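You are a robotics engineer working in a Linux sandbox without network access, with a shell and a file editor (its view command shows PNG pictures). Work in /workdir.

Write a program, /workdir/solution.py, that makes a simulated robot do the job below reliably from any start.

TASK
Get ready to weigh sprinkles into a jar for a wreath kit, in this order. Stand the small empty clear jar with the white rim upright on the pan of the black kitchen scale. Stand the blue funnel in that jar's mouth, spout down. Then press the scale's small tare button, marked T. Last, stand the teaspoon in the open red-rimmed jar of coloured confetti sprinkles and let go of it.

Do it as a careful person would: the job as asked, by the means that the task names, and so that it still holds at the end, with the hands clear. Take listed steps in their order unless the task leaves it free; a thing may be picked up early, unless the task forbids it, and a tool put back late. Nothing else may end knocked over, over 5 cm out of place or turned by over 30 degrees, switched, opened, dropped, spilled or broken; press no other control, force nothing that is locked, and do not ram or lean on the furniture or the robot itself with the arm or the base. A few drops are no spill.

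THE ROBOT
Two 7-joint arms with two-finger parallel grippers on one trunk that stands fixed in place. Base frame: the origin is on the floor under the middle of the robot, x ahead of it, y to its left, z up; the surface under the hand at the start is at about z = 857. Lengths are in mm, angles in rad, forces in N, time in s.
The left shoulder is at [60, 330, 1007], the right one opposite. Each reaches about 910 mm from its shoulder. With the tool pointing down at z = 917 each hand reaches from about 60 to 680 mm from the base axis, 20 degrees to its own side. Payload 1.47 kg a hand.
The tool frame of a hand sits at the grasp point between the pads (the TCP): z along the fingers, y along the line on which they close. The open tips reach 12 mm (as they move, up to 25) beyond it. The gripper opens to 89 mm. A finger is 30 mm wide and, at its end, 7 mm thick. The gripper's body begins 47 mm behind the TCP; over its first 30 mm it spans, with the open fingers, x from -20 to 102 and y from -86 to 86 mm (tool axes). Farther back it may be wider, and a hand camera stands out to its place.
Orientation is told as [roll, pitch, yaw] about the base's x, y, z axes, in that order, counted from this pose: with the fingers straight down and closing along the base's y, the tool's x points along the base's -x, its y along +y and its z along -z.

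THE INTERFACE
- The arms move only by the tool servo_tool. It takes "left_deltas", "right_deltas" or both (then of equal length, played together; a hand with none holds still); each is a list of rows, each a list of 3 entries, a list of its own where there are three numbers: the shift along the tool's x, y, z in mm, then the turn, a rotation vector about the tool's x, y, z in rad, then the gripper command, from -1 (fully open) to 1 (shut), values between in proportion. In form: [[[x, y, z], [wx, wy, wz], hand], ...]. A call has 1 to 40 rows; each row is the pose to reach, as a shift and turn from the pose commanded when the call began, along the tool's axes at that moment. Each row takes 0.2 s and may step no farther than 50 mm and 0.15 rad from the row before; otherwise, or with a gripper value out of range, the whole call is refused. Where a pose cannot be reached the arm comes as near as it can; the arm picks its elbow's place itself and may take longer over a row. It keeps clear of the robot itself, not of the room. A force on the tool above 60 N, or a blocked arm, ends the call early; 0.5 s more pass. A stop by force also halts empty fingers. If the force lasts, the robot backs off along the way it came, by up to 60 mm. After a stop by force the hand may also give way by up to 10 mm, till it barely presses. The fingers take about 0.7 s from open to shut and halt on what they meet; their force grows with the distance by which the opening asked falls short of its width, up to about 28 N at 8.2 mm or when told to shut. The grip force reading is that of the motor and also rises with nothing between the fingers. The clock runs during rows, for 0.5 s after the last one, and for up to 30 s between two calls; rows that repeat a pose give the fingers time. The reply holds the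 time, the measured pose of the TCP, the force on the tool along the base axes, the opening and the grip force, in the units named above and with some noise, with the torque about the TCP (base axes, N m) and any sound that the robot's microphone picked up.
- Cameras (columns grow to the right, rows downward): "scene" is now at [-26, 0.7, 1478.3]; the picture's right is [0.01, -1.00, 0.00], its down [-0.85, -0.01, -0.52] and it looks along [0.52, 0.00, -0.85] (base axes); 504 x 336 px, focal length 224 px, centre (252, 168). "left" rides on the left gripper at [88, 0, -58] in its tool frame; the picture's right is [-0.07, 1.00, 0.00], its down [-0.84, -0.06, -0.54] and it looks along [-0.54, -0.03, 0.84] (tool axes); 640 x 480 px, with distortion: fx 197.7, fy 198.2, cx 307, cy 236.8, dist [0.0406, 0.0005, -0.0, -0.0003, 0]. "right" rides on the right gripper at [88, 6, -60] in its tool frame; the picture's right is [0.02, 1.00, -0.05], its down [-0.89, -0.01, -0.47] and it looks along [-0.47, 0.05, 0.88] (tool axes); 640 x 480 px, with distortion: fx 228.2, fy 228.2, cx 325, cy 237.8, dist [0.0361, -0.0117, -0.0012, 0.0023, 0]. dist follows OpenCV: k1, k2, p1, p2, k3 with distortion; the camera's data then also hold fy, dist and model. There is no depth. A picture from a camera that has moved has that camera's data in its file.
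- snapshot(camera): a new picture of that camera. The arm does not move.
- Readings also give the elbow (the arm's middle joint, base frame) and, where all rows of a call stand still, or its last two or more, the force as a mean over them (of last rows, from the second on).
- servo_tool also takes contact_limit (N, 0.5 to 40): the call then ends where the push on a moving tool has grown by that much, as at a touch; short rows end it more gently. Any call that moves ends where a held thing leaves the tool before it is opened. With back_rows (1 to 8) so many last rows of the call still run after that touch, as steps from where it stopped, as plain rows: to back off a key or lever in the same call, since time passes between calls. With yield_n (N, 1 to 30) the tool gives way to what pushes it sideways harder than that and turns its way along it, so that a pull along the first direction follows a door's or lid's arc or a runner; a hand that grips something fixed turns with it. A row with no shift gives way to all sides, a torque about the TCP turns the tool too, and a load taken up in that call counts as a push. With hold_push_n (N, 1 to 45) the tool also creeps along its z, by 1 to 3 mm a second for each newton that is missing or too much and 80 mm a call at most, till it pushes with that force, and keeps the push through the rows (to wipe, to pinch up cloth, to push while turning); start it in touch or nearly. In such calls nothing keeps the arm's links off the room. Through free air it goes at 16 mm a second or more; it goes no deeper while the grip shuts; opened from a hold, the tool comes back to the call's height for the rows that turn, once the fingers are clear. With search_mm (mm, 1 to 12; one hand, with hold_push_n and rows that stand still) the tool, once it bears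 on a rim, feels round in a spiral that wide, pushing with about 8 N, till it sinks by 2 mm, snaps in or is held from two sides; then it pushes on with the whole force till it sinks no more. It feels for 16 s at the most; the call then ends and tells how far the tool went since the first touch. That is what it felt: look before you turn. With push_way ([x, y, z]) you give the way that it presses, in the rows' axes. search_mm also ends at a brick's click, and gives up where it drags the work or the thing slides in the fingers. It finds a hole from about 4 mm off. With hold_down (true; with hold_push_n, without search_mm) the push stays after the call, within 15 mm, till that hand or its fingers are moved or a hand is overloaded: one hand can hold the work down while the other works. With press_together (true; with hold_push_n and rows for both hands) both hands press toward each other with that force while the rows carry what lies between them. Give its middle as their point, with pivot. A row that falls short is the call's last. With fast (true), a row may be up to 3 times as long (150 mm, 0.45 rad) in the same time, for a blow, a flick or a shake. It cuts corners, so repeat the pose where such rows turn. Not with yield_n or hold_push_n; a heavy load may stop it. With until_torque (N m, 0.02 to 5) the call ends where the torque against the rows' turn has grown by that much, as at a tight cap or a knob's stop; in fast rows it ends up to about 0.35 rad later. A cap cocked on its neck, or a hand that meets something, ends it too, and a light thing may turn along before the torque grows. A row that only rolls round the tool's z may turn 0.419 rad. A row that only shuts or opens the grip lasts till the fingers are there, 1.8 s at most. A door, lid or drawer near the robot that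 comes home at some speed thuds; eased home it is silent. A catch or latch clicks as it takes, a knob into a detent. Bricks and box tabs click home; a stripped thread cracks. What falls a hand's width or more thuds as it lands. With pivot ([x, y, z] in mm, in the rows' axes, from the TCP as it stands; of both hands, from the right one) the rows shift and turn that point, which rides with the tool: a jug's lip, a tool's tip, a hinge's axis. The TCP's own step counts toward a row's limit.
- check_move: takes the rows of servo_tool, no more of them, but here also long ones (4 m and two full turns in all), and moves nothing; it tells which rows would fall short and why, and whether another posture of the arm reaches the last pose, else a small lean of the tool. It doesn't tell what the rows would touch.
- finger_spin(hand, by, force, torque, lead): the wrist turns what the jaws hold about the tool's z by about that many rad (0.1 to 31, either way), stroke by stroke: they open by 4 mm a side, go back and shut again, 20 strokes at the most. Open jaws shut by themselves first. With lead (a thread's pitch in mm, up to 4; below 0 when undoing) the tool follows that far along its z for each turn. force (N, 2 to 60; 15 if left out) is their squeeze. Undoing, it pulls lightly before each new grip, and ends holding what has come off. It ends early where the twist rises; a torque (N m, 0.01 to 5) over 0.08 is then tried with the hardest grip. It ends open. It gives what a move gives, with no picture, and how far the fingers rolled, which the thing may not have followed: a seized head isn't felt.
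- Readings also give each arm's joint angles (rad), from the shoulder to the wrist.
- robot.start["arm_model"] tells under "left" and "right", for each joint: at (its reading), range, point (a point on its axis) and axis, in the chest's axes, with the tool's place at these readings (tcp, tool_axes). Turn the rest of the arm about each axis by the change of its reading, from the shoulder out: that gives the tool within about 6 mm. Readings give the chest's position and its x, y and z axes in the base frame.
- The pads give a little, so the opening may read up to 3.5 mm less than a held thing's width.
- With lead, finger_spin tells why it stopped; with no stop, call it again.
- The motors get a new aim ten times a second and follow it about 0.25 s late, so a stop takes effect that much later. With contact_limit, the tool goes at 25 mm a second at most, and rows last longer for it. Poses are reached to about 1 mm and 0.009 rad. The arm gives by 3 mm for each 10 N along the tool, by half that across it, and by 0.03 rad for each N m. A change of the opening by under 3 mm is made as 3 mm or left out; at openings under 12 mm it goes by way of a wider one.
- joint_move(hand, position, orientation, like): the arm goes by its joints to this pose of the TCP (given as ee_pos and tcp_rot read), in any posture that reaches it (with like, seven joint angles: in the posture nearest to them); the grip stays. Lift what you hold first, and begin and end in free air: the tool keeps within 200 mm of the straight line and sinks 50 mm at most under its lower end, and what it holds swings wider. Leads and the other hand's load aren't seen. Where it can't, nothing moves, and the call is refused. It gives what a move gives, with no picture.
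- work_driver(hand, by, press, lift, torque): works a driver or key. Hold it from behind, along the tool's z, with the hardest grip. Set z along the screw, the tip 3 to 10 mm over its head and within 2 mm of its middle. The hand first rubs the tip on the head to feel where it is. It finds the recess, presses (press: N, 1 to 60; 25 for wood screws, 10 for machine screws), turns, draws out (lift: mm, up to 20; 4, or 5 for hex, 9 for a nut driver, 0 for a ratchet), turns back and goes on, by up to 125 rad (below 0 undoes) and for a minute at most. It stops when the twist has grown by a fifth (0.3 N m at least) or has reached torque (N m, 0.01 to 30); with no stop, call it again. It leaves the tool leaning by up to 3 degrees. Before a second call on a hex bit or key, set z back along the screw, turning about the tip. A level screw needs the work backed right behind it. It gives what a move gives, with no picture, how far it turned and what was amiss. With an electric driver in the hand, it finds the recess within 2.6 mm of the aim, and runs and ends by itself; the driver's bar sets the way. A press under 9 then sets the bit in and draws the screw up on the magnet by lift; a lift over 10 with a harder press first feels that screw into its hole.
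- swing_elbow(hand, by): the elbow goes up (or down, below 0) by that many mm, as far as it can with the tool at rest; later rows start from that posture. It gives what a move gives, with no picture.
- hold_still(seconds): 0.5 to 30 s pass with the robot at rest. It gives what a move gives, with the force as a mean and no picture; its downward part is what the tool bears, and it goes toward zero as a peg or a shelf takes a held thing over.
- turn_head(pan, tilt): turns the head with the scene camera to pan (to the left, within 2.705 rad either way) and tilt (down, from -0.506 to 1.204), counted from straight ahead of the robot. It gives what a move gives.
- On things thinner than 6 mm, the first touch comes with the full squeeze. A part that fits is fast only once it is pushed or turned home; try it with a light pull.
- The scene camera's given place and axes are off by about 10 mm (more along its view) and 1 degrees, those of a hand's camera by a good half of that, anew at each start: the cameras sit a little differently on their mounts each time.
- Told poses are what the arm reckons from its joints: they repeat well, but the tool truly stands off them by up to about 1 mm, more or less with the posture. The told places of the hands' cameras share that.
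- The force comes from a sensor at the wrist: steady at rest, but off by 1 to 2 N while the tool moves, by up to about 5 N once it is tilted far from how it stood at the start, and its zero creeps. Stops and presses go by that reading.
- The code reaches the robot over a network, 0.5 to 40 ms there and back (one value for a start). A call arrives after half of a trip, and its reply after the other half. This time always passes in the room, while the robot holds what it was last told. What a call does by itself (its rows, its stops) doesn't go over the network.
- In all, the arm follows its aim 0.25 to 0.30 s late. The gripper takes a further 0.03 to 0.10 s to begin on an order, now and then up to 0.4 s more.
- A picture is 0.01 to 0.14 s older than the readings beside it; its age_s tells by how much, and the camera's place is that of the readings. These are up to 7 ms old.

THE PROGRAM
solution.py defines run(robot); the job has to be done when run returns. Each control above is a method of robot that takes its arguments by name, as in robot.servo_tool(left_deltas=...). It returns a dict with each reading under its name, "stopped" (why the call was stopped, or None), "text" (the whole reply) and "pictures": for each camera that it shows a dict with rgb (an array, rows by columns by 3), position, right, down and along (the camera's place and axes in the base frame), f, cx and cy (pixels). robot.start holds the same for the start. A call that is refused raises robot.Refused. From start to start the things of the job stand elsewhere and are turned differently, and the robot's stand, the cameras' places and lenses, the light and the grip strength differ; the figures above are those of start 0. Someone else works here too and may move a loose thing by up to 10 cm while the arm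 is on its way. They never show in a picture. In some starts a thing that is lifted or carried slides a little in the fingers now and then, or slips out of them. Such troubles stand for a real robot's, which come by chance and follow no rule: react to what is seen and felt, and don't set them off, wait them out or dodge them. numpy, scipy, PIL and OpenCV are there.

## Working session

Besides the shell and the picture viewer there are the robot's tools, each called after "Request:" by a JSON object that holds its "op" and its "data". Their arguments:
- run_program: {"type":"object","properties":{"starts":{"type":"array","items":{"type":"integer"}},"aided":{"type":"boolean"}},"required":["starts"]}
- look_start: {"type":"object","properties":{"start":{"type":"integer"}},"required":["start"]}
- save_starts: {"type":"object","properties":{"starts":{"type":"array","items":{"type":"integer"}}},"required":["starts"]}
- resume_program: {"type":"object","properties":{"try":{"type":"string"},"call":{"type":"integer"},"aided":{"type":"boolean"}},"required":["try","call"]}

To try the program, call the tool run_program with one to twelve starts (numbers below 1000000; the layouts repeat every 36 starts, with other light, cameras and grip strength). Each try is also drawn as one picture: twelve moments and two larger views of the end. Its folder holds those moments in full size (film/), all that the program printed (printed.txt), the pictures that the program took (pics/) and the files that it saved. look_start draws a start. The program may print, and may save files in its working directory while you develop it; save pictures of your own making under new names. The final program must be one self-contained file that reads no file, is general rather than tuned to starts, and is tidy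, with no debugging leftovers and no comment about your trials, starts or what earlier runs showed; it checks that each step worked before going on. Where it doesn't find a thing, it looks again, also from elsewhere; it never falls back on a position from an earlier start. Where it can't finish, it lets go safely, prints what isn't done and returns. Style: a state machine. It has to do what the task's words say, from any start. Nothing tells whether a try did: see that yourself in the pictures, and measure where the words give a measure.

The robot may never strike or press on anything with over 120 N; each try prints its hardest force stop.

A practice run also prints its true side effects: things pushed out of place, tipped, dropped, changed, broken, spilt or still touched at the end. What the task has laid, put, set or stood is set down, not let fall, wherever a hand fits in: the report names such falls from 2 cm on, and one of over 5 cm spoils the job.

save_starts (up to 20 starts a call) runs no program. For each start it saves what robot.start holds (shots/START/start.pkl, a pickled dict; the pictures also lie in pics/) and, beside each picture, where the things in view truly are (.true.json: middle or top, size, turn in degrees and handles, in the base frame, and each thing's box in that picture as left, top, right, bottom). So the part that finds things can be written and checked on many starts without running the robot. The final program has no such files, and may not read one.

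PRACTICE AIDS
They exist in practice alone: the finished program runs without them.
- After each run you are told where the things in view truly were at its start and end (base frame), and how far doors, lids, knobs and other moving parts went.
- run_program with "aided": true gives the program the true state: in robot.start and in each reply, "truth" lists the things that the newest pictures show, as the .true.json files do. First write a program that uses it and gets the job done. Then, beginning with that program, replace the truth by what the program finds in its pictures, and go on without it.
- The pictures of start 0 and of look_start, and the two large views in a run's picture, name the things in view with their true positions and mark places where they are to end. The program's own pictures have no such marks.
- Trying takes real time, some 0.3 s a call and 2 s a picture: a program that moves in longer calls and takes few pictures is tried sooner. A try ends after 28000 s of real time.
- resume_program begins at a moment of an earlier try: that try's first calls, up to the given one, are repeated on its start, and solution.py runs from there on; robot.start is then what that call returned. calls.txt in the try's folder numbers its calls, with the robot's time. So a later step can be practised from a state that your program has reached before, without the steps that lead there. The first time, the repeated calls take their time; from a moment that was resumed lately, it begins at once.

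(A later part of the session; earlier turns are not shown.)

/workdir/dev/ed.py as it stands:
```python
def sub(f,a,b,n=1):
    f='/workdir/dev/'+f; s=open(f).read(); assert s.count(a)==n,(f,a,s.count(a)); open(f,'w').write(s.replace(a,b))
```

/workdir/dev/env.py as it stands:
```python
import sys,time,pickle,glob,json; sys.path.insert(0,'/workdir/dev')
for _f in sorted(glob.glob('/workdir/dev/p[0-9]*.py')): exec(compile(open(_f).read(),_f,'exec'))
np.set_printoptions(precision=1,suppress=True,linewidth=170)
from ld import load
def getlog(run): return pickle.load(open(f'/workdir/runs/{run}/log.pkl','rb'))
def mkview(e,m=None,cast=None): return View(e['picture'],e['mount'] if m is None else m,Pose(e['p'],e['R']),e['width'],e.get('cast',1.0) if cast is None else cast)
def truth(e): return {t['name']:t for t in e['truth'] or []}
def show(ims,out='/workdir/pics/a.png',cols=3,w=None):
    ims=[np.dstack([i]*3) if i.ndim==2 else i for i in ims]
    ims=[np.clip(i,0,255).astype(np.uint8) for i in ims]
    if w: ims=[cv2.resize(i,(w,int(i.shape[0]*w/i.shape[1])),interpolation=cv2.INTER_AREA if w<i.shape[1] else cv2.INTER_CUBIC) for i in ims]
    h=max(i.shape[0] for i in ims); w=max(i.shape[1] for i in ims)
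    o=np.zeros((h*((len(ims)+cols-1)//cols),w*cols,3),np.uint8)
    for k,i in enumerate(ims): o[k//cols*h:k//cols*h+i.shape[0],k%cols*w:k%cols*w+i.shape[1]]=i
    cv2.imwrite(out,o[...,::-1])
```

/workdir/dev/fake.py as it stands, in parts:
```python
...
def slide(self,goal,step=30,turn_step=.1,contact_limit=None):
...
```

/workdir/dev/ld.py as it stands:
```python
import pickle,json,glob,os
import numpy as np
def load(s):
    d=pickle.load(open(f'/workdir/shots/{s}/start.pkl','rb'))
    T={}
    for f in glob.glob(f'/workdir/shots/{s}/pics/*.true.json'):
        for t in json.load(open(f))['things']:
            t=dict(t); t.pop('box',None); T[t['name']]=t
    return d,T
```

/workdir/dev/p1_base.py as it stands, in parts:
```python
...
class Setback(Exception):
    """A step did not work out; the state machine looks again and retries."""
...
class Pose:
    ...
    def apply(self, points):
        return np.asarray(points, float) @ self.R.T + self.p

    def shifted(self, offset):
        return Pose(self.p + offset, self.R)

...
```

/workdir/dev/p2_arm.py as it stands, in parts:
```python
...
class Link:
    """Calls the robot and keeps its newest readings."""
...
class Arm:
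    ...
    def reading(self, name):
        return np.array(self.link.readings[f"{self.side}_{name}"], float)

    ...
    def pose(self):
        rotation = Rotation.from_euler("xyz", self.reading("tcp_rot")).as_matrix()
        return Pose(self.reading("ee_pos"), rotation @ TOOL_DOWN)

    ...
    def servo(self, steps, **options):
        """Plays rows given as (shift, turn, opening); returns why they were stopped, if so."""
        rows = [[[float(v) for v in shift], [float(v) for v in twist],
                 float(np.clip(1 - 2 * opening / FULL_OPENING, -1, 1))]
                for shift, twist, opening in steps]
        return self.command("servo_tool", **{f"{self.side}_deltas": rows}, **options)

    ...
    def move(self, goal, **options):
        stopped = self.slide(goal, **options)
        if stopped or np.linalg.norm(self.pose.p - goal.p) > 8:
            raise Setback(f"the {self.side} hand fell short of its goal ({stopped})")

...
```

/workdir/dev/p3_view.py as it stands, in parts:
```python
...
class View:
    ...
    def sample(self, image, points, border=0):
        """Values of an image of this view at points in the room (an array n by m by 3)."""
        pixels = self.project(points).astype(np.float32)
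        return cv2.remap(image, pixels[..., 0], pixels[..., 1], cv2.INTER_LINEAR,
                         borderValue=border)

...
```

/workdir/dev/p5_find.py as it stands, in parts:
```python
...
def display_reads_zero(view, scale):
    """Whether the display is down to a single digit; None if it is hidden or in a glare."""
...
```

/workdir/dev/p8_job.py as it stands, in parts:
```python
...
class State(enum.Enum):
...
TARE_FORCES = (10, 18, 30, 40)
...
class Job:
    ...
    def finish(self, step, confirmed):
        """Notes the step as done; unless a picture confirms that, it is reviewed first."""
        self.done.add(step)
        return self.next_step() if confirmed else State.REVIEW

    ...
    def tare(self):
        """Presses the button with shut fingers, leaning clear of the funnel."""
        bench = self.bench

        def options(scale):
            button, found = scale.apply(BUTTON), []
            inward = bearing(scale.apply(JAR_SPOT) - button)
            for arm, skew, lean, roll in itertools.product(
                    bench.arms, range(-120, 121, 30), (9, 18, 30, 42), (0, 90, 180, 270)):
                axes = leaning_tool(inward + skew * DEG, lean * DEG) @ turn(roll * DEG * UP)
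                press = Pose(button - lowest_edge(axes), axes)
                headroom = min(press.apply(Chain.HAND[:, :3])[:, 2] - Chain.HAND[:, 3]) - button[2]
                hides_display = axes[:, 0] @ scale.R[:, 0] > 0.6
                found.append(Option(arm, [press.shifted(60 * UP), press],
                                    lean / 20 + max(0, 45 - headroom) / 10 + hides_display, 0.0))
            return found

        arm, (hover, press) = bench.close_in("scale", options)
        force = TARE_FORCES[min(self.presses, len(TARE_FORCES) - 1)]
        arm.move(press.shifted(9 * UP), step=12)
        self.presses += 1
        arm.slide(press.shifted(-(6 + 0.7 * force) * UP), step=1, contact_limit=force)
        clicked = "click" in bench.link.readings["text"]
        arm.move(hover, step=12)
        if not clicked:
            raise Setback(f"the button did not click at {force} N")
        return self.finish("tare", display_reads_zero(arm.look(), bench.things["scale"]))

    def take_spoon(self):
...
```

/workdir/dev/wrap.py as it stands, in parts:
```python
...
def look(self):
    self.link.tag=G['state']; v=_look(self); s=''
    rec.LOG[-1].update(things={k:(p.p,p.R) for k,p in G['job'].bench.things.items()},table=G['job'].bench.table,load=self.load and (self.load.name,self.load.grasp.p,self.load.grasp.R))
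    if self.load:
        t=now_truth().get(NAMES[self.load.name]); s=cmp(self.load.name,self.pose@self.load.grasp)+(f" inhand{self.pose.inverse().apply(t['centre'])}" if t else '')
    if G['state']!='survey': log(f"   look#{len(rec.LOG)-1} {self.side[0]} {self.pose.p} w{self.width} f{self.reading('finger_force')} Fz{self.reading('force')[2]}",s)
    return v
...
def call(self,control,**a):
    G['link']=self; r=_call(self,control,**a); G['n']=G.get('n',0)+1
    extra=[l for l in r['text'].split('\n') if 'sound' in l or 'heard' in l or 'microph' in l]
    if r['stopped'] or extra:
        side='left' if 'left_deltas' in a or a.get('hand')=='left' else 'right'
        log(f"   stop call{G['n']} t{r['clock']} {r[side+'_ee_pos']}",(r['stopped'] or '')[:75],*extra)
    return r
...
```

View /workdir/runs/018_start15/film.png

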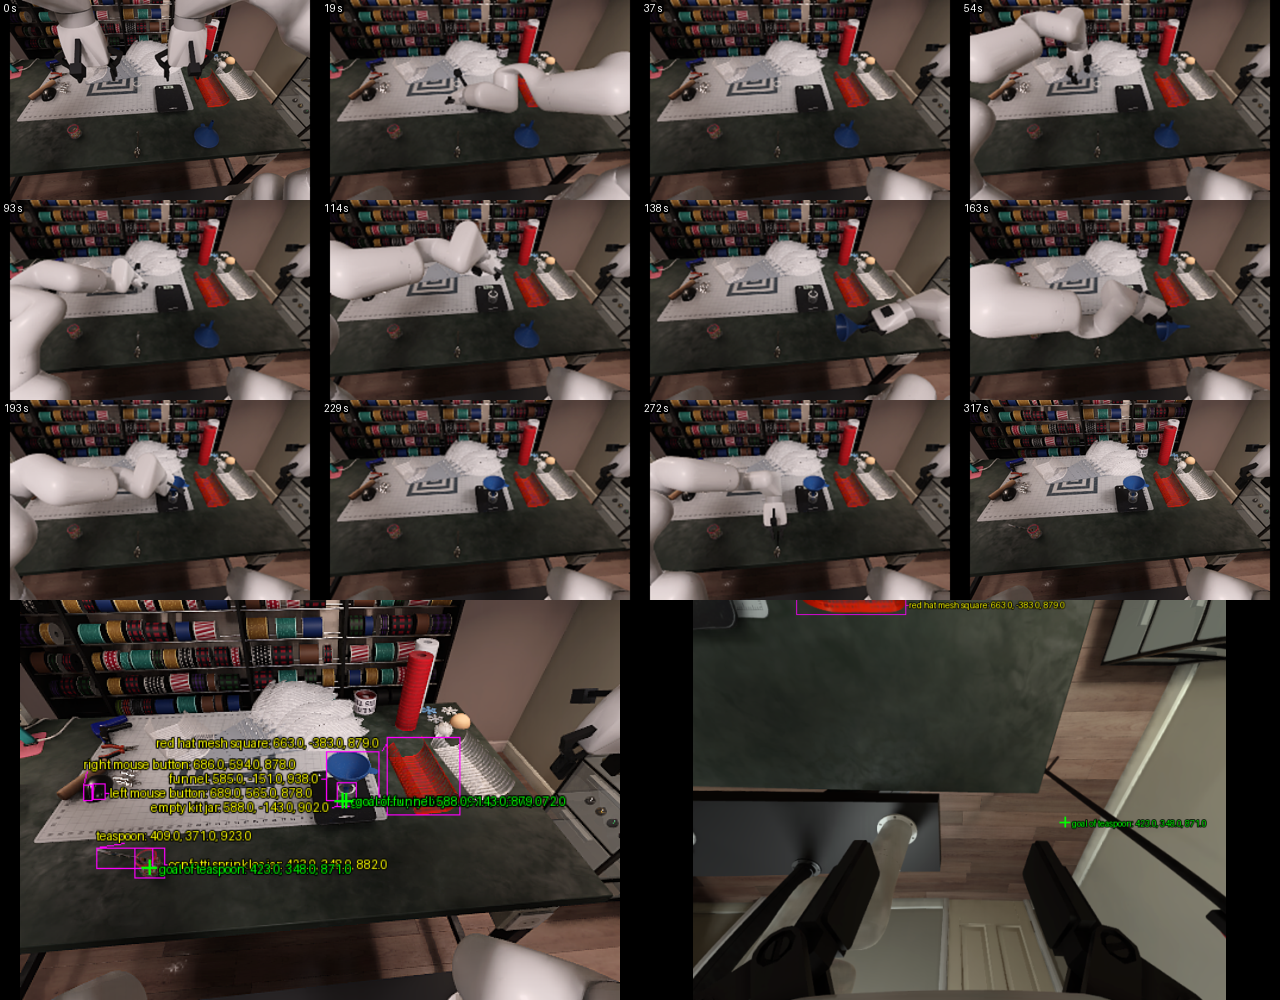

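```bash
cd /workdir && ls runs/018_start15 runs/004_start0; sed -n 146,153p runs/018_start15/calls.txt | cut -c1-250; python - <<'EOF'
exec(open('/workdir/dev/env.py').read())
log=getlog('018_start15'); ims=[]
for i in (14,25,27,28,32):
    e=log[i]; v=mkview(e); sc=Pose(*e['things']['scale'])
    x,y=np.meshgrid(np.arange(-85,85,.35),np.arange(-60,-112,-.35))
    ims.append(v.sample(v.rgb,sc.apply(np.dstack([x,y,0*x]))))
    print(i,[ (t['name'],{k:t[k] for k in t if k not in('name','box','size')}) for t in e['truth'] if 'tare' in t['name']])
show(ims,cols=3)
EOF
```

```text
runs/004_start0:
calls.txt
film
film.png
log.pkl
log.txt
pics
printed.txt
solution.py

runs/018_start15:
calls.txt
film
film.png
log.pkl
log.txt
pics
printed.txt
solution.py
146 243.5 s hold_still
147 243.6 s snapshot
148 245.3 s servo_tool
149 251.9 s servo_tool
150 253.9 s servo_tool
151 254.9 s hold_still
152 255.0 s snapshot
153 258.3 s servo_tool
14 [('kitchen scale tare button', {'centre': [701.0, -79.0, 873.0], 'handles': [[701.0, -79.0, 874.0]], 'moves': 'slides', 'axis': [0.0, 0.0, -1.0], 'now': -0.0, 'shut_open': [0.0, 2.0]})]
25 [('kitchen scale tare button', {'centre': [701.0, -79.0, 873.0], 'handles': [[701.0, -79.0, 874.0]], 'moves': 'slides', 'axis': [0.0, 0.0, -1.0], 'now': -0.0, 'shut_open': [0.0, 2.0]})]
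27 [('kitchen scale tare button', {'centre': [701.0, -79.0, 873.0], 'handles': [[701.0, -79.0, 874.0]], 'moves': 'slides', 'axis': [0.0, 0.0, -1.0], 'now': -0.0, 'shut_open': [0.0, 2.0]})]
28 [('kitchen scale tare button', {'centre': [701.0, -79.0, 873.0], 'handles': [[701.0, -79.0, 874.0]], 'moves': 'slides', 'axis': [0.0, 0.0, -1.0], 'now': -0.0, 'shut_open': [0.0, 2.0]})]
32 [('kitchen scale tare button', {'centre': [701.0, -79.0, 873.0], 'handles': [[701.0, -79.0, 874.0]], 'moves': 'slides', 'axis': [0.0, 0.0, -1.0], 'now': -0.0, 'shut_open': [0.0, 2.0]})]
```

View /workdir/pics/a.png

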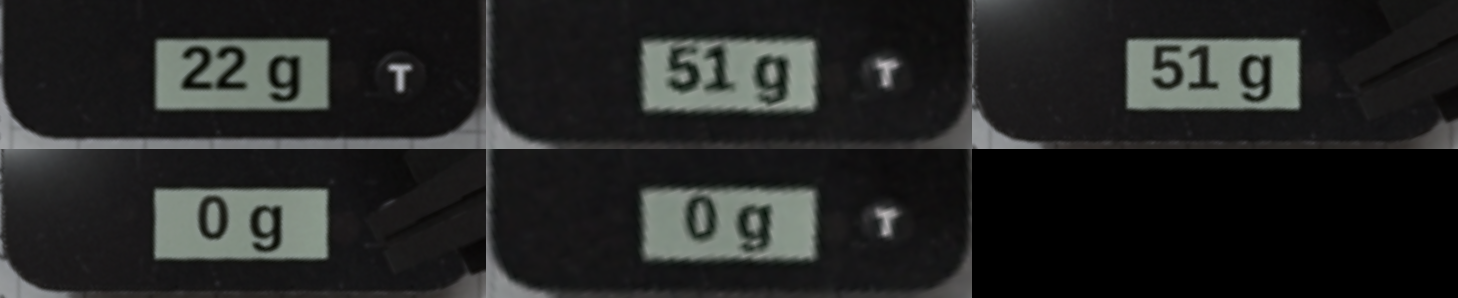

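```bash
cd /workdir && cat dev/xsol.py && cat > dev/x.py <<'EOF'
def run(robot):
    link=Link(robot); arm=Arm(link,'left'); arm.opening=0.0
    np.set_printoptions(precision=1,suppress=True)
    def say(tag):
        c='click' in link.readings['text']; p=arm.pose.p; f=arm.reading('force')
        r=link.call('snapshot',camera='left'); t=[t['now'] for t in r['truth'] if 'tare' in t['name']]
        print(tag,p,f,c,t)
    top=arm.pose
    arm.move(top.shifted(-50*UP),step=12); say('near')
    print(arm.slide(top.shifted(-66*UP),step=1,contact_limit=2)); say('touch')
    for k in range(5):
        arm.slide(arm.pose.shifted(-1.5*UP)); say('deeper')
    arm.move(top,step=12); say('up')
EOF
cp dev/xsol.py solution.py
```

```text
import sys,glob; sys.path.insert(0,'/workdir/dev')
for f in sorted(glob.glob('/workdir/dev/p[0-9]*.py'))+['/workdir/dev/wrap.py','/workdir/dev/x.py']: exec(compile(open(f).read(),f,'exec'))
```

Request:
{"op": "resume_program", "data": {"try": "018_start15", "call": 147, "aided": true}}

```text
start 15: the program ran to its end; ended at 256 s after 16 calls; force stops 0; side effects: none; picture: runs/019_start15/film.png
truly, at the start (base frame, mm): empty kit jar middle [717.0, 54.0, 884.0], turned 145.0 degrees; kitchen scale pan top [597.0, -134.0, 872.0], turned 90.0 degrees; funnel middle [357.0, -268.0, 914.0], turned -3.0 degrees; kitchen scale tare button middle [701.0, -79.0, 873.0], slid to -0.0 (shut 0.0, open 2.0); teaspoon middle [342.0, 56.0, 859.0], turned 178.0 degrees; confetti sprinkles jar middle [423.0, 347.0, 882.0], turned -98.0 degrees; kitchen scale middle [615.0, -134.0, 863.0], turned 90.0 degrees
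truly, at the end (base frame, mm): empty kit jar middle [588.0, -143.0, 902.0], turned 126.0 degrees; kitchen scale pan top [597.0, -134.0, 872.0], turned 90.0 degrees; funnel middle [585.0, -151.0, 938.0], turned -119.0 degrees; teaspoon middle [342.0, 56.0, 859.0], turned 178.0 degrees; confetti sprinkles jar middle [423.0, 347.0, 882.0], turned -98.0 degrees; kitchen scale middle [615.0, -134.0, 863.0], turned 90.0 degrees; mesh petal middle [858.0, -77.0, 878.0], its own corners [[861.0, 2.0, 873.0], [845.0, -151.0, 883.0], [855.0, -152.0, 888.0], [868.0, 1.0, 874.0]], 61% lying open; mesh petal middle [887.0, -125.0, 881.0], its own corners [[877.0, -62.0, 884.0], [884.0, -201.0, 882.0], [898.0, -201.0, 889.0], [891.0, -62.0, 890.0]], 62% lying open; zip tie middle [865.0, 67.0, 881.0]; zip tie head end middle [875.0, 73.0, 873.0]; mesh petal middle [949.0, -69.0, 895.0], its own corners [[917.0, -1.0, 886.0], [973.0, -158.0, 911.0], [986.0, -153.0, 909.0], [930.0, 4.0, 888.0]], 68% lying open; mesh petal middle [940.0, -126.0, 884.0], its own corners [[918.0, -52.0, 884.0], [951.0, -220.0, 893.0], [964.0, -217.0, 895.0], [932.0, -49.0, 887.0]], 69% lying open; zip tie middle [862.0, 114.0, 881.0]; mesh petal middle [927.0, -171.0, 868.0], its own corners [[903.0, -107.0, 875.0], [940.0, -254.0, 870.0], [953.0, -251.0, 873.0], [917.0, -104.0, 878.0]], 66% lying open; zip tie middle [902.0, 85.0, 881.0]; zip tie head end middle [870.0, 120.0, 873.0]
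truly, parts that move: kitchen scale tare button slides from 0 (shut) to 2 (open) mm: -0 at the start, -0 to 0.2 on the way, -0 at the end; scroll wheel turns from 0 (shut) to 360 (open) degrees: 0 at the start, 0 to 0 on the way, 0 at the end; left mouse button slides from 0 (shut) to 1 (open) mm: -0 at the start, -0 to -0 on the way, -0 at the end; right mouse button slides from 0 (shut) to 1 (open) mm: -0 at the start, -0 to -0 on the way, -0 at the end; wire clip jaw turns from 0 (shut) to 30 (open) degrees: -0 at the start, -0 to -0 on the way, -0 at the end
near [700.7 -78.9 914.4] [0.1 0.1 0.3] False [-0.0]
stopped in row 15 (left hand): the force on the tool changed by as much as was asked; the commanded pose now lies on the row's line, as far along as the tool got
touch [701.6 -79.  903. ] [0.2 0.2 1. ] False [-0.0]
deeper [701.6 -79.  902.9] [ 0.2 -0.1  2.4] False [-0.0]
deeper [701.6 -79.  902.8] [-0.8  0.6  4.6] False [-0.0]
deeper [701.6 -79.  902.8] [-1.3  0.8  5.7] False [-0.0]
deeper [701.6 -79.  902.6] [-2.2  1.6  7.7] False [0.1]
deeper [701.6 -79.  902.5] [-2.7  1.8  8.7] False [0.2]
up [700.2 -78.3 956.7] [0.2 0.3 0.1] False [-0.0]
```

```bash
cd /workdir && cat > dev/x.py <<'EOF'
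def run(robot):
    link=Link(robot); arm=Arm(link,'left'); arm.opening=0.0
    np.set_printoptions(precision=1,suppress=True)
    def say(tag):
        c='click' in link.readings['text']; p=arm.pose.p; f=arm.reading('force'); cl=link.readings['clock']
        r=link.call('snapshot',camera='left'); t=[t['now'] for t in r['truth'] if 'tare' in t['name']]
        print(tag,cl,p,f,c,t)
    top=arm.pose
    arm.move(top.shifted(-50*UP),step=12); say('near')
    arm.slide(top.shifted(-66*UP),step=1,contact_limit=2); say('touch')
    for f in (6,10,15,22):
        print(arm.servo([(np.zeros(3),np.zeros(3),0.0)]*10,hold_push_n=f,push_way=(arm.pose.R.T@-UP).tolist())); say(f)
    print(arm.slide(top,step=12)); say('up')
EOF
```

```text
(no output)
```

Request:
{"op": "resume_program", "data": {"try": "018_start15", "call": 147, "aided": true}}

```text
start 15: the program ran to its end; ended at 261 s after 14 calls; force stops 0; side effects: none; picture: runs/020_start15/film.png
truly, at the start (base frame, mm): empty kit jar middle [717.0, 54.0, 884.0], turned 145.0 degrees; kitchen scale pan top [597.0, -134.0, 872.0], turned 90.0 degrees; funnel middle [357.0, -268.0, 914.0], turned -3.0 degrees; kitchen scale tare button middle [701.0, -79.0, 873.0], slid to -0.0 (shut 0.0, open 2.0); teaspoon middle [342.0, 56.0, 859.0], turned 178.0 degrees; confetti sprinkles jar middle [423.0, 347.0, 882.0], turned -98.0 degrees; kitchen scale middle [615.0, -134.0, 863.0], turned 90.0 degrees
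truly, at the end (base frame, mm): empty kit jar middle [588.0, -143.0, 902.0], turned 126.0 degrees; kitchen scale pan top [597.0, -134.0, 872.0], turned 90.0 degrees; funnel middle [585.0, -151.0, 938.0], turned -119.0 degrees; teaspoon middle [342.0, 56.0, 859.0], turned 178.0 degrees; confetti sprinkles jar middle [423.0, 347.0, 882.0], turned -98.0 degrees; kitchen scale middle [615.0, -134.0, 863.0], turned 90.0 degrees; mesh petal middle [858.0, -77.0, 878.0], its own corners [[861.0, 2.0, 873.0], [845.0, -151.0, 883.0], [855.0, -152.0, 888.0], [868.0, 1.0, 874.0]], 61% lying open; mesh petal middle [887.0, -125.0, 881.0], its own corners [[877.0, -62.0, 884.0], [884.0, -201.0, 882.0], [898.0, -201.0, 889.0], [891.0, -62.0, 890.0]], 62% lying open; zip tie middle [865.0, 67.0, 881.0]; zip tie head end middle [875.0, 73.0, 873.0]; mesh petal middle [940.0, -126.0, 884.0], its own corners [[918.0, -52.0, 884.0], [951.0, -220.0, 893.0], [964.0, -217.0, 895.0], [932.0, -49.0, 887.0]], 69% lying open; mesh petal middle [949.0, -69.0, 895.0], its own corners [[917.0, -1.0, 886.0], [973.0, -158.0, 911.0], [986.0, -153.0, 909.0], [930.0, 4.0, 888.0]], 68% lying open; zip tie middle [862.0, 114.0, 881.0]; mesh petal middle [927.0, -171.0, 868.0], its own corners [[903.0, -107.0, 875.0], [940.0, -254.0, 870.0], [953.0, -251.0, 873.0], [917.0, -104.0, 878.0]], 66% lying open; zip tie middle [902.0, 85.0, 881.0]; zip tie head end middle [870.0, 120.0, 873.0]
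truly, parts that move: kitchen scale tare button slides from 0 (shut) to 2 (open) mm: -0 at the start, -0 to -0 on the way, -0 at the end
near 245.3 [701.2 -79.  914. ] [0.1 0.2 0.1] False []
touch 249.0 [701.1 -78.7 903. ] [0.  0.2 0.8] False []
None
6 251.6 [701.2 -78.8 902.7] [-2.6  1.8  6.8] False []
None
10 254.2 [701.3 -78.8 902.1] [-2.8  2.3 10.2] False []
None
15 256.8 [701.2 -79.  901.1] [-5.4  4.1 15.2] True []
None
22 259.4 [701.7 -79.4 900.7] [-8.9  6.1 21.5] False []
None
up 261.4 [700.2 -78.8 942.5] [0.2 0.3 0.2] False []
```

```bash
cd /workdir/dev && cat > /tmp/e.py <<'EOF'
from ed import sub
sub('p8_job.py','''(6 + 0.7 * force)''','''(6 + 1.2 * force)''')
sub('p8_job.py','''        if not clicked:
            raise Setback(f"the button did not click at {force} N")
        return self.finish("tare", display_reads_zero(arm.look(), bench.things["scale"]))
''','''        zeroed = display_reads_zero(arm.look(), bench.things["scale"])
        if clicked or zeroed:
            return self.finish("tare", clicked and zeroed)
        if self.presses >= len(TARE_FORCES):
            raise Setback("the button does not click")
        return State.TARE
''')
sub('p8_job.py','''"""Presses the button with shut fingers, leaning clear of the funnel."""''','''"""Presses the button with shut fingers that lean clear of the funnel, harder each time."""''')
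EOF
PYTHONPATH=. python /tmp/e.py; cd ..; cp dev/devsol.py solution.py
```

```text
(no output)
```

Request:
{"op": "run_program", "data": {"starts": [14,17,18,19,9,4], "aided": true}}

```text
start 14: the program ran to its end; ended at 292 s after 173 calls; force stops 0; side effects: none; picture: runs/021_start14/film.png
truly, at the start (base frame, mm): empty kit jar middle [573.0, 213.0, 889.0], turned -76.0 degrees; kitchen scale pan top [612.0, -103.0, 877.0], turned -101.0 degrees; funnel middle [379.0, -106.0, 919.0], turned 160.0 degrees; kitchen scale tare button middle [500.0, -138.0, 878.0], slid to -0.0 (shut 0.0, open 2.0); teaspoon middle [388.0, 68.0, 864.0], turned 107.0 degrees; confetti sprinkles jar middle [464.0, 247.0, 887.0], turned 127.0 degrees; kitchen scale middle [594.0, -99.0, 868.0], turned -101.0 degrees
truly, at the end (base frame, mm): empty kit jar middle [625.0, -98.0, 907.0], turned -101.0 degrees; kitchen scale pan top [612.0, -103.0, 877.0], turned -101.0 degrees; funnel middle [626.0, -86.0, 943.0], turned 80.0 degrees; kitchen scale tare button middle [500.0, -138.0, 878.0], slid to -0.0 (shut 0.0, open 2.0); teaspoon middle [450.0, 221.0, 926.0], turned 60.0 degrees; confetti sprinkles jar middle [463.0, 246.0, 887.0], turned 127.0 degrees; left mouse button middle [663.0, 601.0, 883.0], slid to -0.0 (shut 0.0, open 1.0); scroll wheel middle [657.0, 615.0, 880.0], turned to 0.0 degrees (shut 0.0, open 360.0); right mouse button middle [660.0, 630.0, 883.0], slid to -0.0 (shut 0.0, open 1.0); mesh square middle [688.0, -522.0, 884.0], its own corners [[553.0, -493.0, 920.0], [563.0, -573.0, 935.0], [823.0, -547.0, 937.0], [813.0, -461.0, 921.0]], 54% lying open; red hat mesh square middle [647.0, -347.0, 884.0], its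 own corners [[514.0, -309.0, 920.0], [519.0, -389.0, 935.0], [780.0, -382.0, 937.0], [776.0, -295.0, 921.0]], 54% lying open
truly, parts that move: kitchen scale tare button slides from 0 (shut) to 2 (open) mm: -0 at the start, -0 to 0.3 on the way, -0 at the end; left mouse button slides from 0 (shut) to 1 (open) mm: -0 at the start, -0 to -0 on the way, -0 at the end; scroll wheel turns from 0 (shut) to 360 (open) degrees: 0 at the start, 0 to 0 on the way, 0 at the end; right mouse button slides from 0 (shut) to 1 (open) mm: -0 at the start, -0 to -0 on the way, -0 at the end; wire clip jaw turns from 0 (shut) to 30 (open) degrees: -0 at the start, -0 to -0 on the way, -0 at the end; wire clip jaw turns from 0 (shut) to 30 (open) degrees: -0 at the start, -0 to -0 on the way, -0 at the end; wire clip jaw turns from 0 (shut) to 30 (open) degrees: -0 at the start, -0 to -0 on the way, -0 at the end

start 17: the program ran to its end; ended at 297 s after 178 calls; force stops 0; side effects: none; picture: runs/021_start17/film.png
truly, at the start (base frame, mm): empty kit jar middle [701.0, 10.0, 896.0], turned -84.0 degrees; kitchen scale pan top [569.0, -162.0, 884.0], turned 163.0 degrees; funnel middle [259.0, -194.0, 926.0], turned 7.0 degrees; kitchen scale tare button middle [547.0, -46.0, 885.0], slid to -0.0 (shut 0.0, open 2.0); teaspoon middle [260.0, 116.0, 871.0], turned 66.0 degrees; confetti sprinkles jar middle [427.0, 348.0, 894.0], turned -90.0 degrees; kitchen scale middle [574.0, -144.0, 875.0], turned 163.0 degrees
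truly, at the end (base frame, mm): empty kit jar middle [573.0, -174.0, 914.0], turned -102.0 degrees; kitchen scale pan top [569.0, -162.0, 884.0], turned 163.0 degrees; funnel middle [565.0, -179.0, 950.0], turned -152.0 degrees; teaspoon middle [414.0, 324.0, 934.0], turned 61.0 degrees; confetti sprinkles jar middle [427.0, 348.0, 894.0], turned -90.0 degrees; red hat mesh square middle [592.0, -399.0, 891.0], its own corners [[463.0, -349.0, 927.0], [460.0, -429.0, 942.0], [722.0, -445.0, 944.0], [725.0, -358.0, 928.0]], 54% lying open; mesh square middle [617.0, -577.0, 891.0], its own corners [[485.0, -536.0, 927.0], [488.0, -616.0, 942.0], [750.0, -614.0, 944.0], [747.0, -527.0, 928.0]], 54% lying open; scroll wheel middle [687.0, 559.0, 887.0], turned to 0.0 degrees (shut 0.0, open 360.0); left mouse button middle [693.0, 544.0, 890.0], slid to -0.0 (shut 0.0, open 1.0); right mouse button middle [692.0, 573.0, 890.0], slid to -0.0 (shut 0.0, open 1.0)
truly, parts that move: kitchen scale tare button slides from 0 (shut) to 2 (open) mm: -0 at the start, -0 to 1.1 on the way, -0 at the end; scroll wheel turns from 0 (shut) to 360 (open) degrees: 0 at the start, 0 to 0 on the way, 0 at the end; left mouse button slides from 0 (shut) to 1 (open) mm: -0 at the start, -0 to -0 on the way, -0 at the end; right mouse button slides from 0 (shut) to 1 (open) mm: -0 at the start, -0 to -0 on the way, -0 at the end; wire clip jaw turns from 0 (shut) to 30 (open) degrees: -0 at the start, -0 to -0 on the way, -0 at the end; wire clip jaw turns from 0 (shut) to 30 (open) degrees: -0 at the start, -0 to -0 on the way, -0 at the end

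start 18: the program ran to its end; ended at 318 s after 191 calls; force stops 0; side effects: none; picture: runs/021_start18/film.png
truly, at the start (base frame, mm): empty kit jar middle [689.0, 119.0, 885.0], turned 4.0 degrees; kitchen scale pan top [621.0, -109.0, 873.0], turned 4.0 degrees; funnel middle [403.0, -407.0, 916.0], turned -49.0 degrees; kitchen scale tare button middle [683.0, -209.0, 874.0], slid to -0.0 (shut 0.0, open 2.0); teaspoon middle [325.0, 131.0, 860.0], turned -32.0 degrees; confetti sprinkles jar middle [324.0, 367.0, 883.0], turned 80.0 degrees; kitchen scale middle [623.0, -127.0, 864.0], turned 4.0 degrees
truly, at the end (base frame, mm): empty kit jar middle [612.0, -100.0, 903.0], turned -16.0 degrees; kitchen scale pan top [622.0, -109.0, 873.0], turned 4.0 degrees; funnel middle [615.0, -109.0, 940.0], turned -69.0 degrees; teaspoon middle [338.0, 391.0, 924.0], turned -119.0 degrees; confetti sprinkles jar middle [324.0, 367.0, 883.0], turned 80.0 degrees; left mouse button middle [679.0, 566.0, 879.0], slid to -0.0 (shut 0.0, open 1.0); right mouse button middle [676.0, 594.0, 879.0], slid to -0.0 (shut 0.0, open 1.0); red hat mesh square middle [671.0, -383.0, 880.0], its own corners [[538.0, -345.0, 916.0], [543.0, -426.0, 932.0], [804.0, -416.0, 934.0], [799.0, -329.0, 917.0]], 54% lying open
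truly, parts that move: kitchen scale tare button slides from 0 (shut) to 2 (open) mm: -0 at the start, -0 to 1.2 on the way, -0 at the end; scroll wheel turns from 0 (shut) to 360 (open) degrees: 0 at the start, 0 to 0 on the way, 0 at the end; left mouse button slides from 0 (shut) to 1 (open) mm: -0 at the start, -0 to -0 on the way, -0 at the end; right mouse button slides from 0 (shut) to 1 (open) mm: -0 at the start, -0 to -0 on the way, -0 at the end; wire clip jaw turns from 0 (shut) to 30 (open) degrees: -0 at the start, -0 to -0 on the way, -0 at the end; wire clip jaw turns from 0 (shut) to 30 (open) degrees: -0 at the start, -0 to -0 on the way, -0 at the end; wire clip jaw turns from 0 (shut) to 30 (open) degrees: -0 at the start, -0 to -0 on the way, -0 at the end

start 19: the program ran to its end; ended at 288 s after 166 calls; force stops 0; side effects: none; picture: runs/021_start19/film.png
truly, at the start (base frame, mm): empty kit jar middle [601.0, 306.0, 882.0], turned -27.0 degrees; kitchen scale pan top [666.0, -142.0, 870.0], turned -110.0 degrees; funnel middle [369.0, -223.0, 913.0], turned 106.0 degrees; kitchen scale tare button middle [550.0, -158.0, 871.0], slid to -0.0 (shut 0.0, open 2.0); teaspoon middle [320.0, 52.0, 857.0], turned -4.0 degrees; confetti sprinkles jar middle [383.0, 189.0, 880.0], turned -104.0 degrees; blue tub lid middle [581.0, 832.0, 909.0], turned -77.0 degrees; kitchen scale middle [649.0, -136.0, 861.0], turned -110.0 degrees; right mouse button middle [645.0, 595.0, 876.0], slid to -0.0 (shut 0.0, open 1.0); scroll wheel middle [642.0, 580.0, 873.0], turned to 0.0 degrees (shut 0.0, open 360.0); left mouse button middle [650.0, 567.0, 876.0], slid to -0.0 (shut 0.0, open 1.0); snowflake sprinkles tub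 middle [581.0, 832.0, 880.0], turned -77.0 degrees
truly, at the end (base frame, mm): empty kit jar middle [679.0, -136.0, 900.0], turned -61.0 degrees; kitchen scale pan top [666.0, -142.0, 870.0], turned -110.0 degrees; funnel middle [677.0, -126.0, 937.0], turned 105.0 degrees; kitchen scale tare button middle [550.0, -158.0, 871.0], slid to -0.0 (shut 0.0, open 2.0); teaspoon middle [363.0, 206.0, 918.0], turned -42.0 degrees; confetti sprinkles jar middle [383.0, 189.0, 880.0], turned -104.0 degrees; scroll wheel middle [642.0, 580.0, 873.0], turned to 0.0 degrees (shut 0.0, open 360.0); left mouse button middle [650.0, 567.0, 876.0], slid to -0.0 (shut 0.0, open 1.0); right mouse button middle [645.0, 595.0, 876.0], slid to -0.0 (shut 0.0, open 1.0); computer mouse middle [676.0, 586.0, 871.0], turned -79.0 degrees
truly, parts that move: kitchen scale tare button slides from 0 (shut) to 2 (open) mm: -0 at the start, -0 to 1 on the way, -0 at the end; right mouse button slides from 0 (shut) to 1 (open) mm: -0 at the start, -0 to -0 on the way, -0 at the end; scroll wheel turns from 0 (shut) to 360 (open) degrees: 0 at the start, 0 to 0 on the way, 0 at the end; left mouse button slides from 0 (shut) to 1 (open) mm: -0 at the start, -0 to -0 on the way, -0 at the end; wire clip jaw turns from 0 (shut) to 30 (open) degrees: -0 at the start, -0 to -0 on the way, -0 at the end; wire clip jaw turns from 0 (shut) to 30 (open) degrees: -0 at the start, -0 to -0 on the way, -0 at the end; wire clip jaw turns from 0 (shut) to 30 (open) degrees: -0 at the start, -0 to -0 on the way, -0 at the end; pliers handle turns from 0 (shut) to 17 (open) degrees: -0 at the start, -0 to -0 on the way, -0 at the end

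start 9: the program ran to its end; ended at 377 s after 226 calls; force stops 0; side effects: none; picture: runs/021_start9/film.png
truly, at the start (base frame, mm): empty kit jar middle [491.0, 85.0, 898.0], turned 37.0 degrees; kitchen scale pan top [530.0, -196.0, 886.0], turned -19.0 degrees; funnel middle [224.0, -272.0, 929.0], turned -68.0 degrees; kitchen scale tare button middle [549.0, -312.0, 887.0], slid to -0.0 (shut 0.0, open 2.0); teaspoon middle [324.0, -20.0, 873.0], turned -95.0 degrees; confetti sprinkles jar middle [348.0, 212.0, 896.0], turned -119.0 degrees; kitchen scale middle [524.0, -213.0, 877.0], turned -19.0 degrees
truly, at the end (base frame, mm): empty kit jar middle [525.0, -184.0, 916.0], turned -2.0 degrees; kitchen scale pan top [530.0, -196.0, 886.0], turned -19.0 degrees; funnel middle [530.0, -192.0, 953.0], turned -59.0 degrees; kitchen scale tare button middle [549.0, -312.0, 887.0], slid to -0.0 (shut 0.0, open 2.0); teaspoon middle [328.0, 230.0, 936.0], turned -47.0 degrees; confetti sprinkles jar middle [348.0, 212.0, 896.0], turned -119.0 degrees; red hat mesh square middle [554.0, -477.0, 893.0], its own corners [[423.0, -430.0, 929.0], [423.0, -511.0, 945.0], [684.0, -520.0, 947.0], [685.0, -433.0, 930.0]], 54% lying open; mesh square middle [584.0, -654.0, 893.0], its own corners [[450.0, -617.0, 929.0], [455.0, -697.0, 945.0], [717.0, -688.0, 947.0], [712.0, -601.0, 930.0]], 54% lying open; scroll wheel middle [624.0, 482.0, 890.0], turned to 0.0 degrees (shut 0.0, open 360.0); right mouse button middle [628.0, 497.0, 892.0], slid to -0.0 (shut 0.0, open 1.0); left mouse button middle [630.0, 468.0, 892.0], slid to -0.0 (shut 0.0, open 1.0); computer mouse middle [658.0, 484.0, 887.0], turned -88.0 degrees; snowflake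 sprinkles tub middle [599.0, 741.0, 896.0], turned -86.0 degrees; wire clip middle [672.0, 414.0, 874.0], turned 69.0 degrees; kitchen scale middle [524.0, -213.0, 877.0], turned -19.0 degrees; wire clip jaw middle [671.0, 391.0, 878.0], turned to -0.0 degrees (shut 0.0, open 30.0)
truly, parts that move: kitchen scale tare button slides from 0 (shut) to 2 (open) mm: -0 at the start, -0 to 0.3 on the way, -0 at the end; scroll wheel turns from 0 (shut) to 360 (open) degrees: 0 at the start, 0 to 0 on the way, 0 at the end; right mouse button slides from 0 (shut) to 1 (open) mm: -0 at the start, -0 to -0 on the way, -0 at the end; left mouse button slides from 0 (shut) to 1 (open) mm: -0 at the start, -0 to -0 on the way, -0 at the end; wire clip jaw turns from 0 (shut) to 30 (open) degrees: -0 at the start, -0 to -0 on the way, -0 at the end; wire clip jaw turns from 0 (shut) to 30 (open) degrees: -0 at the start, -0 to -0 on the way, -0 at the end; wire clip jaw turns from 0 (shut) to 30 (open) degrees: -0 at the start, -0 to -0 on the way, -0 at the end
PLACE_JAR: the jar slipped from the left hand
PLACE_SPOON: the spoon slipped from the left hand

start 4: the program ran to its end; ended at 425 s after 246 calls; force stops 0; side effects: none; picture: runs/021_start4/film.png
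truly, at the start (base frame, mm): empty kit jar middle [493.0, 116.0, 886.0], turned 156.0 degrees; kitchen scale pan top [556.0, -41.0, 874.0], turned -7.0 degrees; funnel middle [342.0, -263.0, 917.0], turned 109.0 degrees; kitchen scale tare button middle [597.0, -152.0, 875.0], slid to -0.0 (shut 0.0, open 2.0); teaspoon middle [244.0, 217.0, 861.0], turned 95.0 degrees; confetti sprinkles jar middle [308.0, 411.0, 884.0], turned -144.0 degrees; kitchen scale middle [554.0, -59.0, 865.0], turned -7.0 degrees; red hat mesh square middle [634.0, -319.0, 881.0], its own corners [[498.0, -296.0, 917.0], [511.0, -376.0, 932.0], [771.0, -338.0, 935.0], [756.0, -252.0, 918.0]], 54% lying open
truly, at the end (base frame, mm): empty kit jar middle [551.0, -32.0, 904.0], turned 180.0 degrees; kitchen scale pan top [556.0, -41.0, 874.0], turned -7.0 degrees; funnel middle [549.0, -22.0, 941.0], turned 100.0 degrees; teaspoon middle [312.0, 385.0, 923.0], turned 100.0 degrees; confetti sprinkles jar middle [308.0, 411.0, 884.0], turned -144.0 degrees; left mouse button middle [541.0, 625.0, 880.0], slid to -0.0 (shut 0.0, open 1.0); right mouse button middle [535.0, 653.0, 880.0], slid to -0.0 (shut 0.0, open 1.0); computer mouse middle [566.0, 645.0, 875.0], turned -77.0 degrees; wooden dowel middle [601.0, 698.0, 872.0], turned 161.0 degrees; red hat mesh square middle [634.0, -319.0, 881.0], its own corners [[498.0, -296.0, 917.0], [511.0, -376.0, 932.0], [771.0, -338.0, 935.0], [756.0, -252.0, 918.0]], 54% lying open; mesh square middle [695.0, -488.0, 881.0], its own corners [[557.0, -475.0, 917.0], [576.0, -553.0, 932.0], [832.0, -497.0, 935.0], [812.0, -412.0, 918.0]], 54% lying open
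truly, parts that move: kitchen scale tare button slides from 0 (shut) to 2 (open) mm: -0 at the start, -0 to 0.8 on the way, -0 at the end; left mouse button slides from 0 (shut) to 1 (open) mm: -0 at the start, -0 to -0 on the way, -0 at the end; scroll wheel turns from 0 (shut) to 360 (open) degrees: 0 at the start, 0 to 0 on the way, 0 at the end; right mouse button slides from 0 (shut) to 1 (open) mm: -0 at the start, -0 to -0 on the way, -0 at the end; wire clip jaw turns from 0 (shut) to 30 (open) degrees: -0 at the start, -0 to -0 on the way, -0 at the end; wire clip jaw turns from 0 (shut) to 30 (open) degrees: -0 at the start, -0 to -0 on the way, -0 at the end; wire clip jaw turns from 0 (shut) to 30 (open) degrees: -0 at the start, -0 to -0 on the way, -0 at the end; wire clip jaw turns from 0 (shut) to 30 (open) degrees: -0 at the start, -0 to -0 on the way, -0 at the end
HAND_OVER: the funnel slipped from the right hand
HAND_OVER: the funnel slipped from the right hand
TAKE_SPOON: the fingers shut to 0 mm, which is not the spoon
```

```bash
cd /workdir && for r in runs/021_*; do echo $r $(grep -E "gap|handle|zero|heard" $r/log.txt | sed -E 's/.*(heard.*)/\1/' | tr -s ' ' | tr '\n' ','); tail -1 $r/log.txt | grep -o "tilt[0-9]*" | tr '\n' ' '; echo; done; grep -n -B6 -A14 SETBACK runs/021_start9/log.txt | grep -v plan | cut -c1-160 | head -50; grep -B3 -A1 SETBACK runs/021_start4/log.txt | cut -c1-160
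```

```text
runs/021_start14 heard: click, zero None, zero True, gap 0.08, handle 0.15, zero True, gap 0.74, handle 1.00,
tilt0 tilt180 tilt57 tilt0 tilt0 
runs/021_start17 zero False,heard: click, zero None, zero True, gap 0.12, handle 0.16, zero True, gap 0.82, handle 1.00,
tilt0 tilt180 tilt60 tilt0 tilt0 
runs/021_start18 heard: click, zero None, zero True, gap 0.16, handle 0.19, zero True, gap 0.64, handle 0.92,
tilt0 tilt180 tilt59 tilt0 tilt0 
runs/021_start19 heard: click, zero True, zero True, gap 0.52, handle 0.99,
tilt0 tilt180 tilt54 tilt0 tilt0 
runs/021_start4 zero False, zero False,heard: click, zero True, zero True, gap 0.10, handle 0.11, zero True, gap 0.31, handle 1.00,
tilt0 tilt180 tilt61 tilt0 tilt0 
runs/021_start9 zero True, zero False,heard: click, zero None, zero True, gap 0.11, handle 0.19,heard: thud, zero True, gap 0.14, handle 0.14, zero True, gap 0.50, handle 1.00,
tilt0 tilt180 tilt60 tilt0 tilt0 
5-   look#12 l [447.2 110.  983.1] w80.0 f0.0 Fz-0.1 
6-     update moved 0.5 score 1.37 jar@[490.4  85.2 898.4] err[-0.6  0.2  0.4] tilt0
7-PLACE_JAR t93.0 call58
9-   stop call60 t96.0 [500.2, 2.3, 946.6] stopped in row 5 (left hand): the held thing left the tool; the commanded p
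10:  SETBACK the jar slipped from the left hand
11-RECOVER t96.0 call60
12-REVIEW t106.5 call65
14-   look#13 r [ 485.5 -267.  1175.9] w88.8 f0.1 Fz0.2 
15-     update moved 0.0 score 1.37 scale@[ 523.6 -214.1  877.4] err[-0.4 -1.1  0.4] tilt0
16-     zero True
17-     jar_on_pan False sure 0.35 
18-TAKE_JAR t109.9 call68
20-   look#14 r [ 477.3  -15.  1065.9] w88.8 f0.0 Fz-0.1 
22-   look#15 r [454.2  11.3 983.5] w80.0 f0.1 Fz0.0 
23-     update moved 0.1 score 1.72 jar@[492.2  44.7 898.4] err[0.2 0.7 0.4] tilt0
24-PLACE_JAR t127.0 call79
--
81-   look#31 l [325.9  14.9 975.3] w39.6 f0.1 Fz0.1 
82-     update moved 2.9 score 1.65 spoon@[324.5 -21.4 873.6] err[ 0.5 -1.4  0.6] tilt0
83-   stop call167 t280.5 [328.7, 13.7, 895.4] stopped in row 17 (left hand): the force on the tool changed by as much as 
84-PLACE_SPOON t284.2 call170
86-   stop call172 t287.6 [329.0, 14.4, 1069.3] stopped in row 4 (left hand): the held thing left the tool; the commanded p heard: thud
87:  SETBACK the spoon slipped from the left hand
88-RECOVER t287.6 call172
89-REVIEW t295.6 call176
91-   look#32 r [ 485.5 -266.4 1175. ] w88.8 f0.1 Fz0.0 
92-     update moved 0.0 score 1.65 scale@[ 523.6 -214.1  877.4] err[-0.4 -1.1  0.4] tilt0
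93-     zero True
94-     jar_on_pan False sure 0.29 jar@[ 524.  -184.4  916.4] err[-1.  -0.4  0.4] tilt0
95-     fit 0.90 tilt177.8 tip[ 522.4 -183.4  892. ] funnel@[ 514.2 -185.   954.7] err[-15.8   7.    1.7] tilt180
97-   look#33 l [ 314.7  226.7 1060.5] w88.8 f0.1 Fz-0.4 
98-     update moved 0.1 score 1.90 sprinkles@[347.2 212.4 896.4] err[-0.8  0.4  0.4] tilt0
99-     gap 0.14
100-     handle 0.14
101-TAKE_SPOON t306.5 call184
     update moved 0.7 score 1.30 funnel@[ 342.9 -263.   917.7] err[0.9 0.  0.7] tilt0
HAND_OVER t131.1 call78
   stop call80 t134.7 [341.7, -284.8, 1007.1] stopped in row 6 (right hand): the held thing left the tool; the commanded 
  SETBACK the funnel slipped from the right hand
RECOVER t134.7 call80
--
     update moved 0.4 score 1.29 funnel@[ 367.8 -241.7  917.8] err[0.8 0.3 0.8] tilt0
HAND_OVER t167.8 call100
   stop call102 t174.7 [330.5, -320.7, 957.3] stopped in row 21 (right hand): the held thing left the tool; the commanded
  SETBACK the funnel slipped from the right hand
RECOVER t174.7 call102
--
   look#31 l [246.5 184.7 963.4] w40.5 f0.1 Fz-0.6 
     update moved 3.5 score 1.66 spoon@[242.3 217.1 862. ] err[-1.7  0.1  1. ] tilt0
   stop call181 t314.9 [245.1, 181.3, 883.2] stopped in row 17 (left hand): the force on the tool changed by as much as 
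  SETBACK the fingers shut to 0 mm, which is not the spoon
RECOVER t318.8 call184
```

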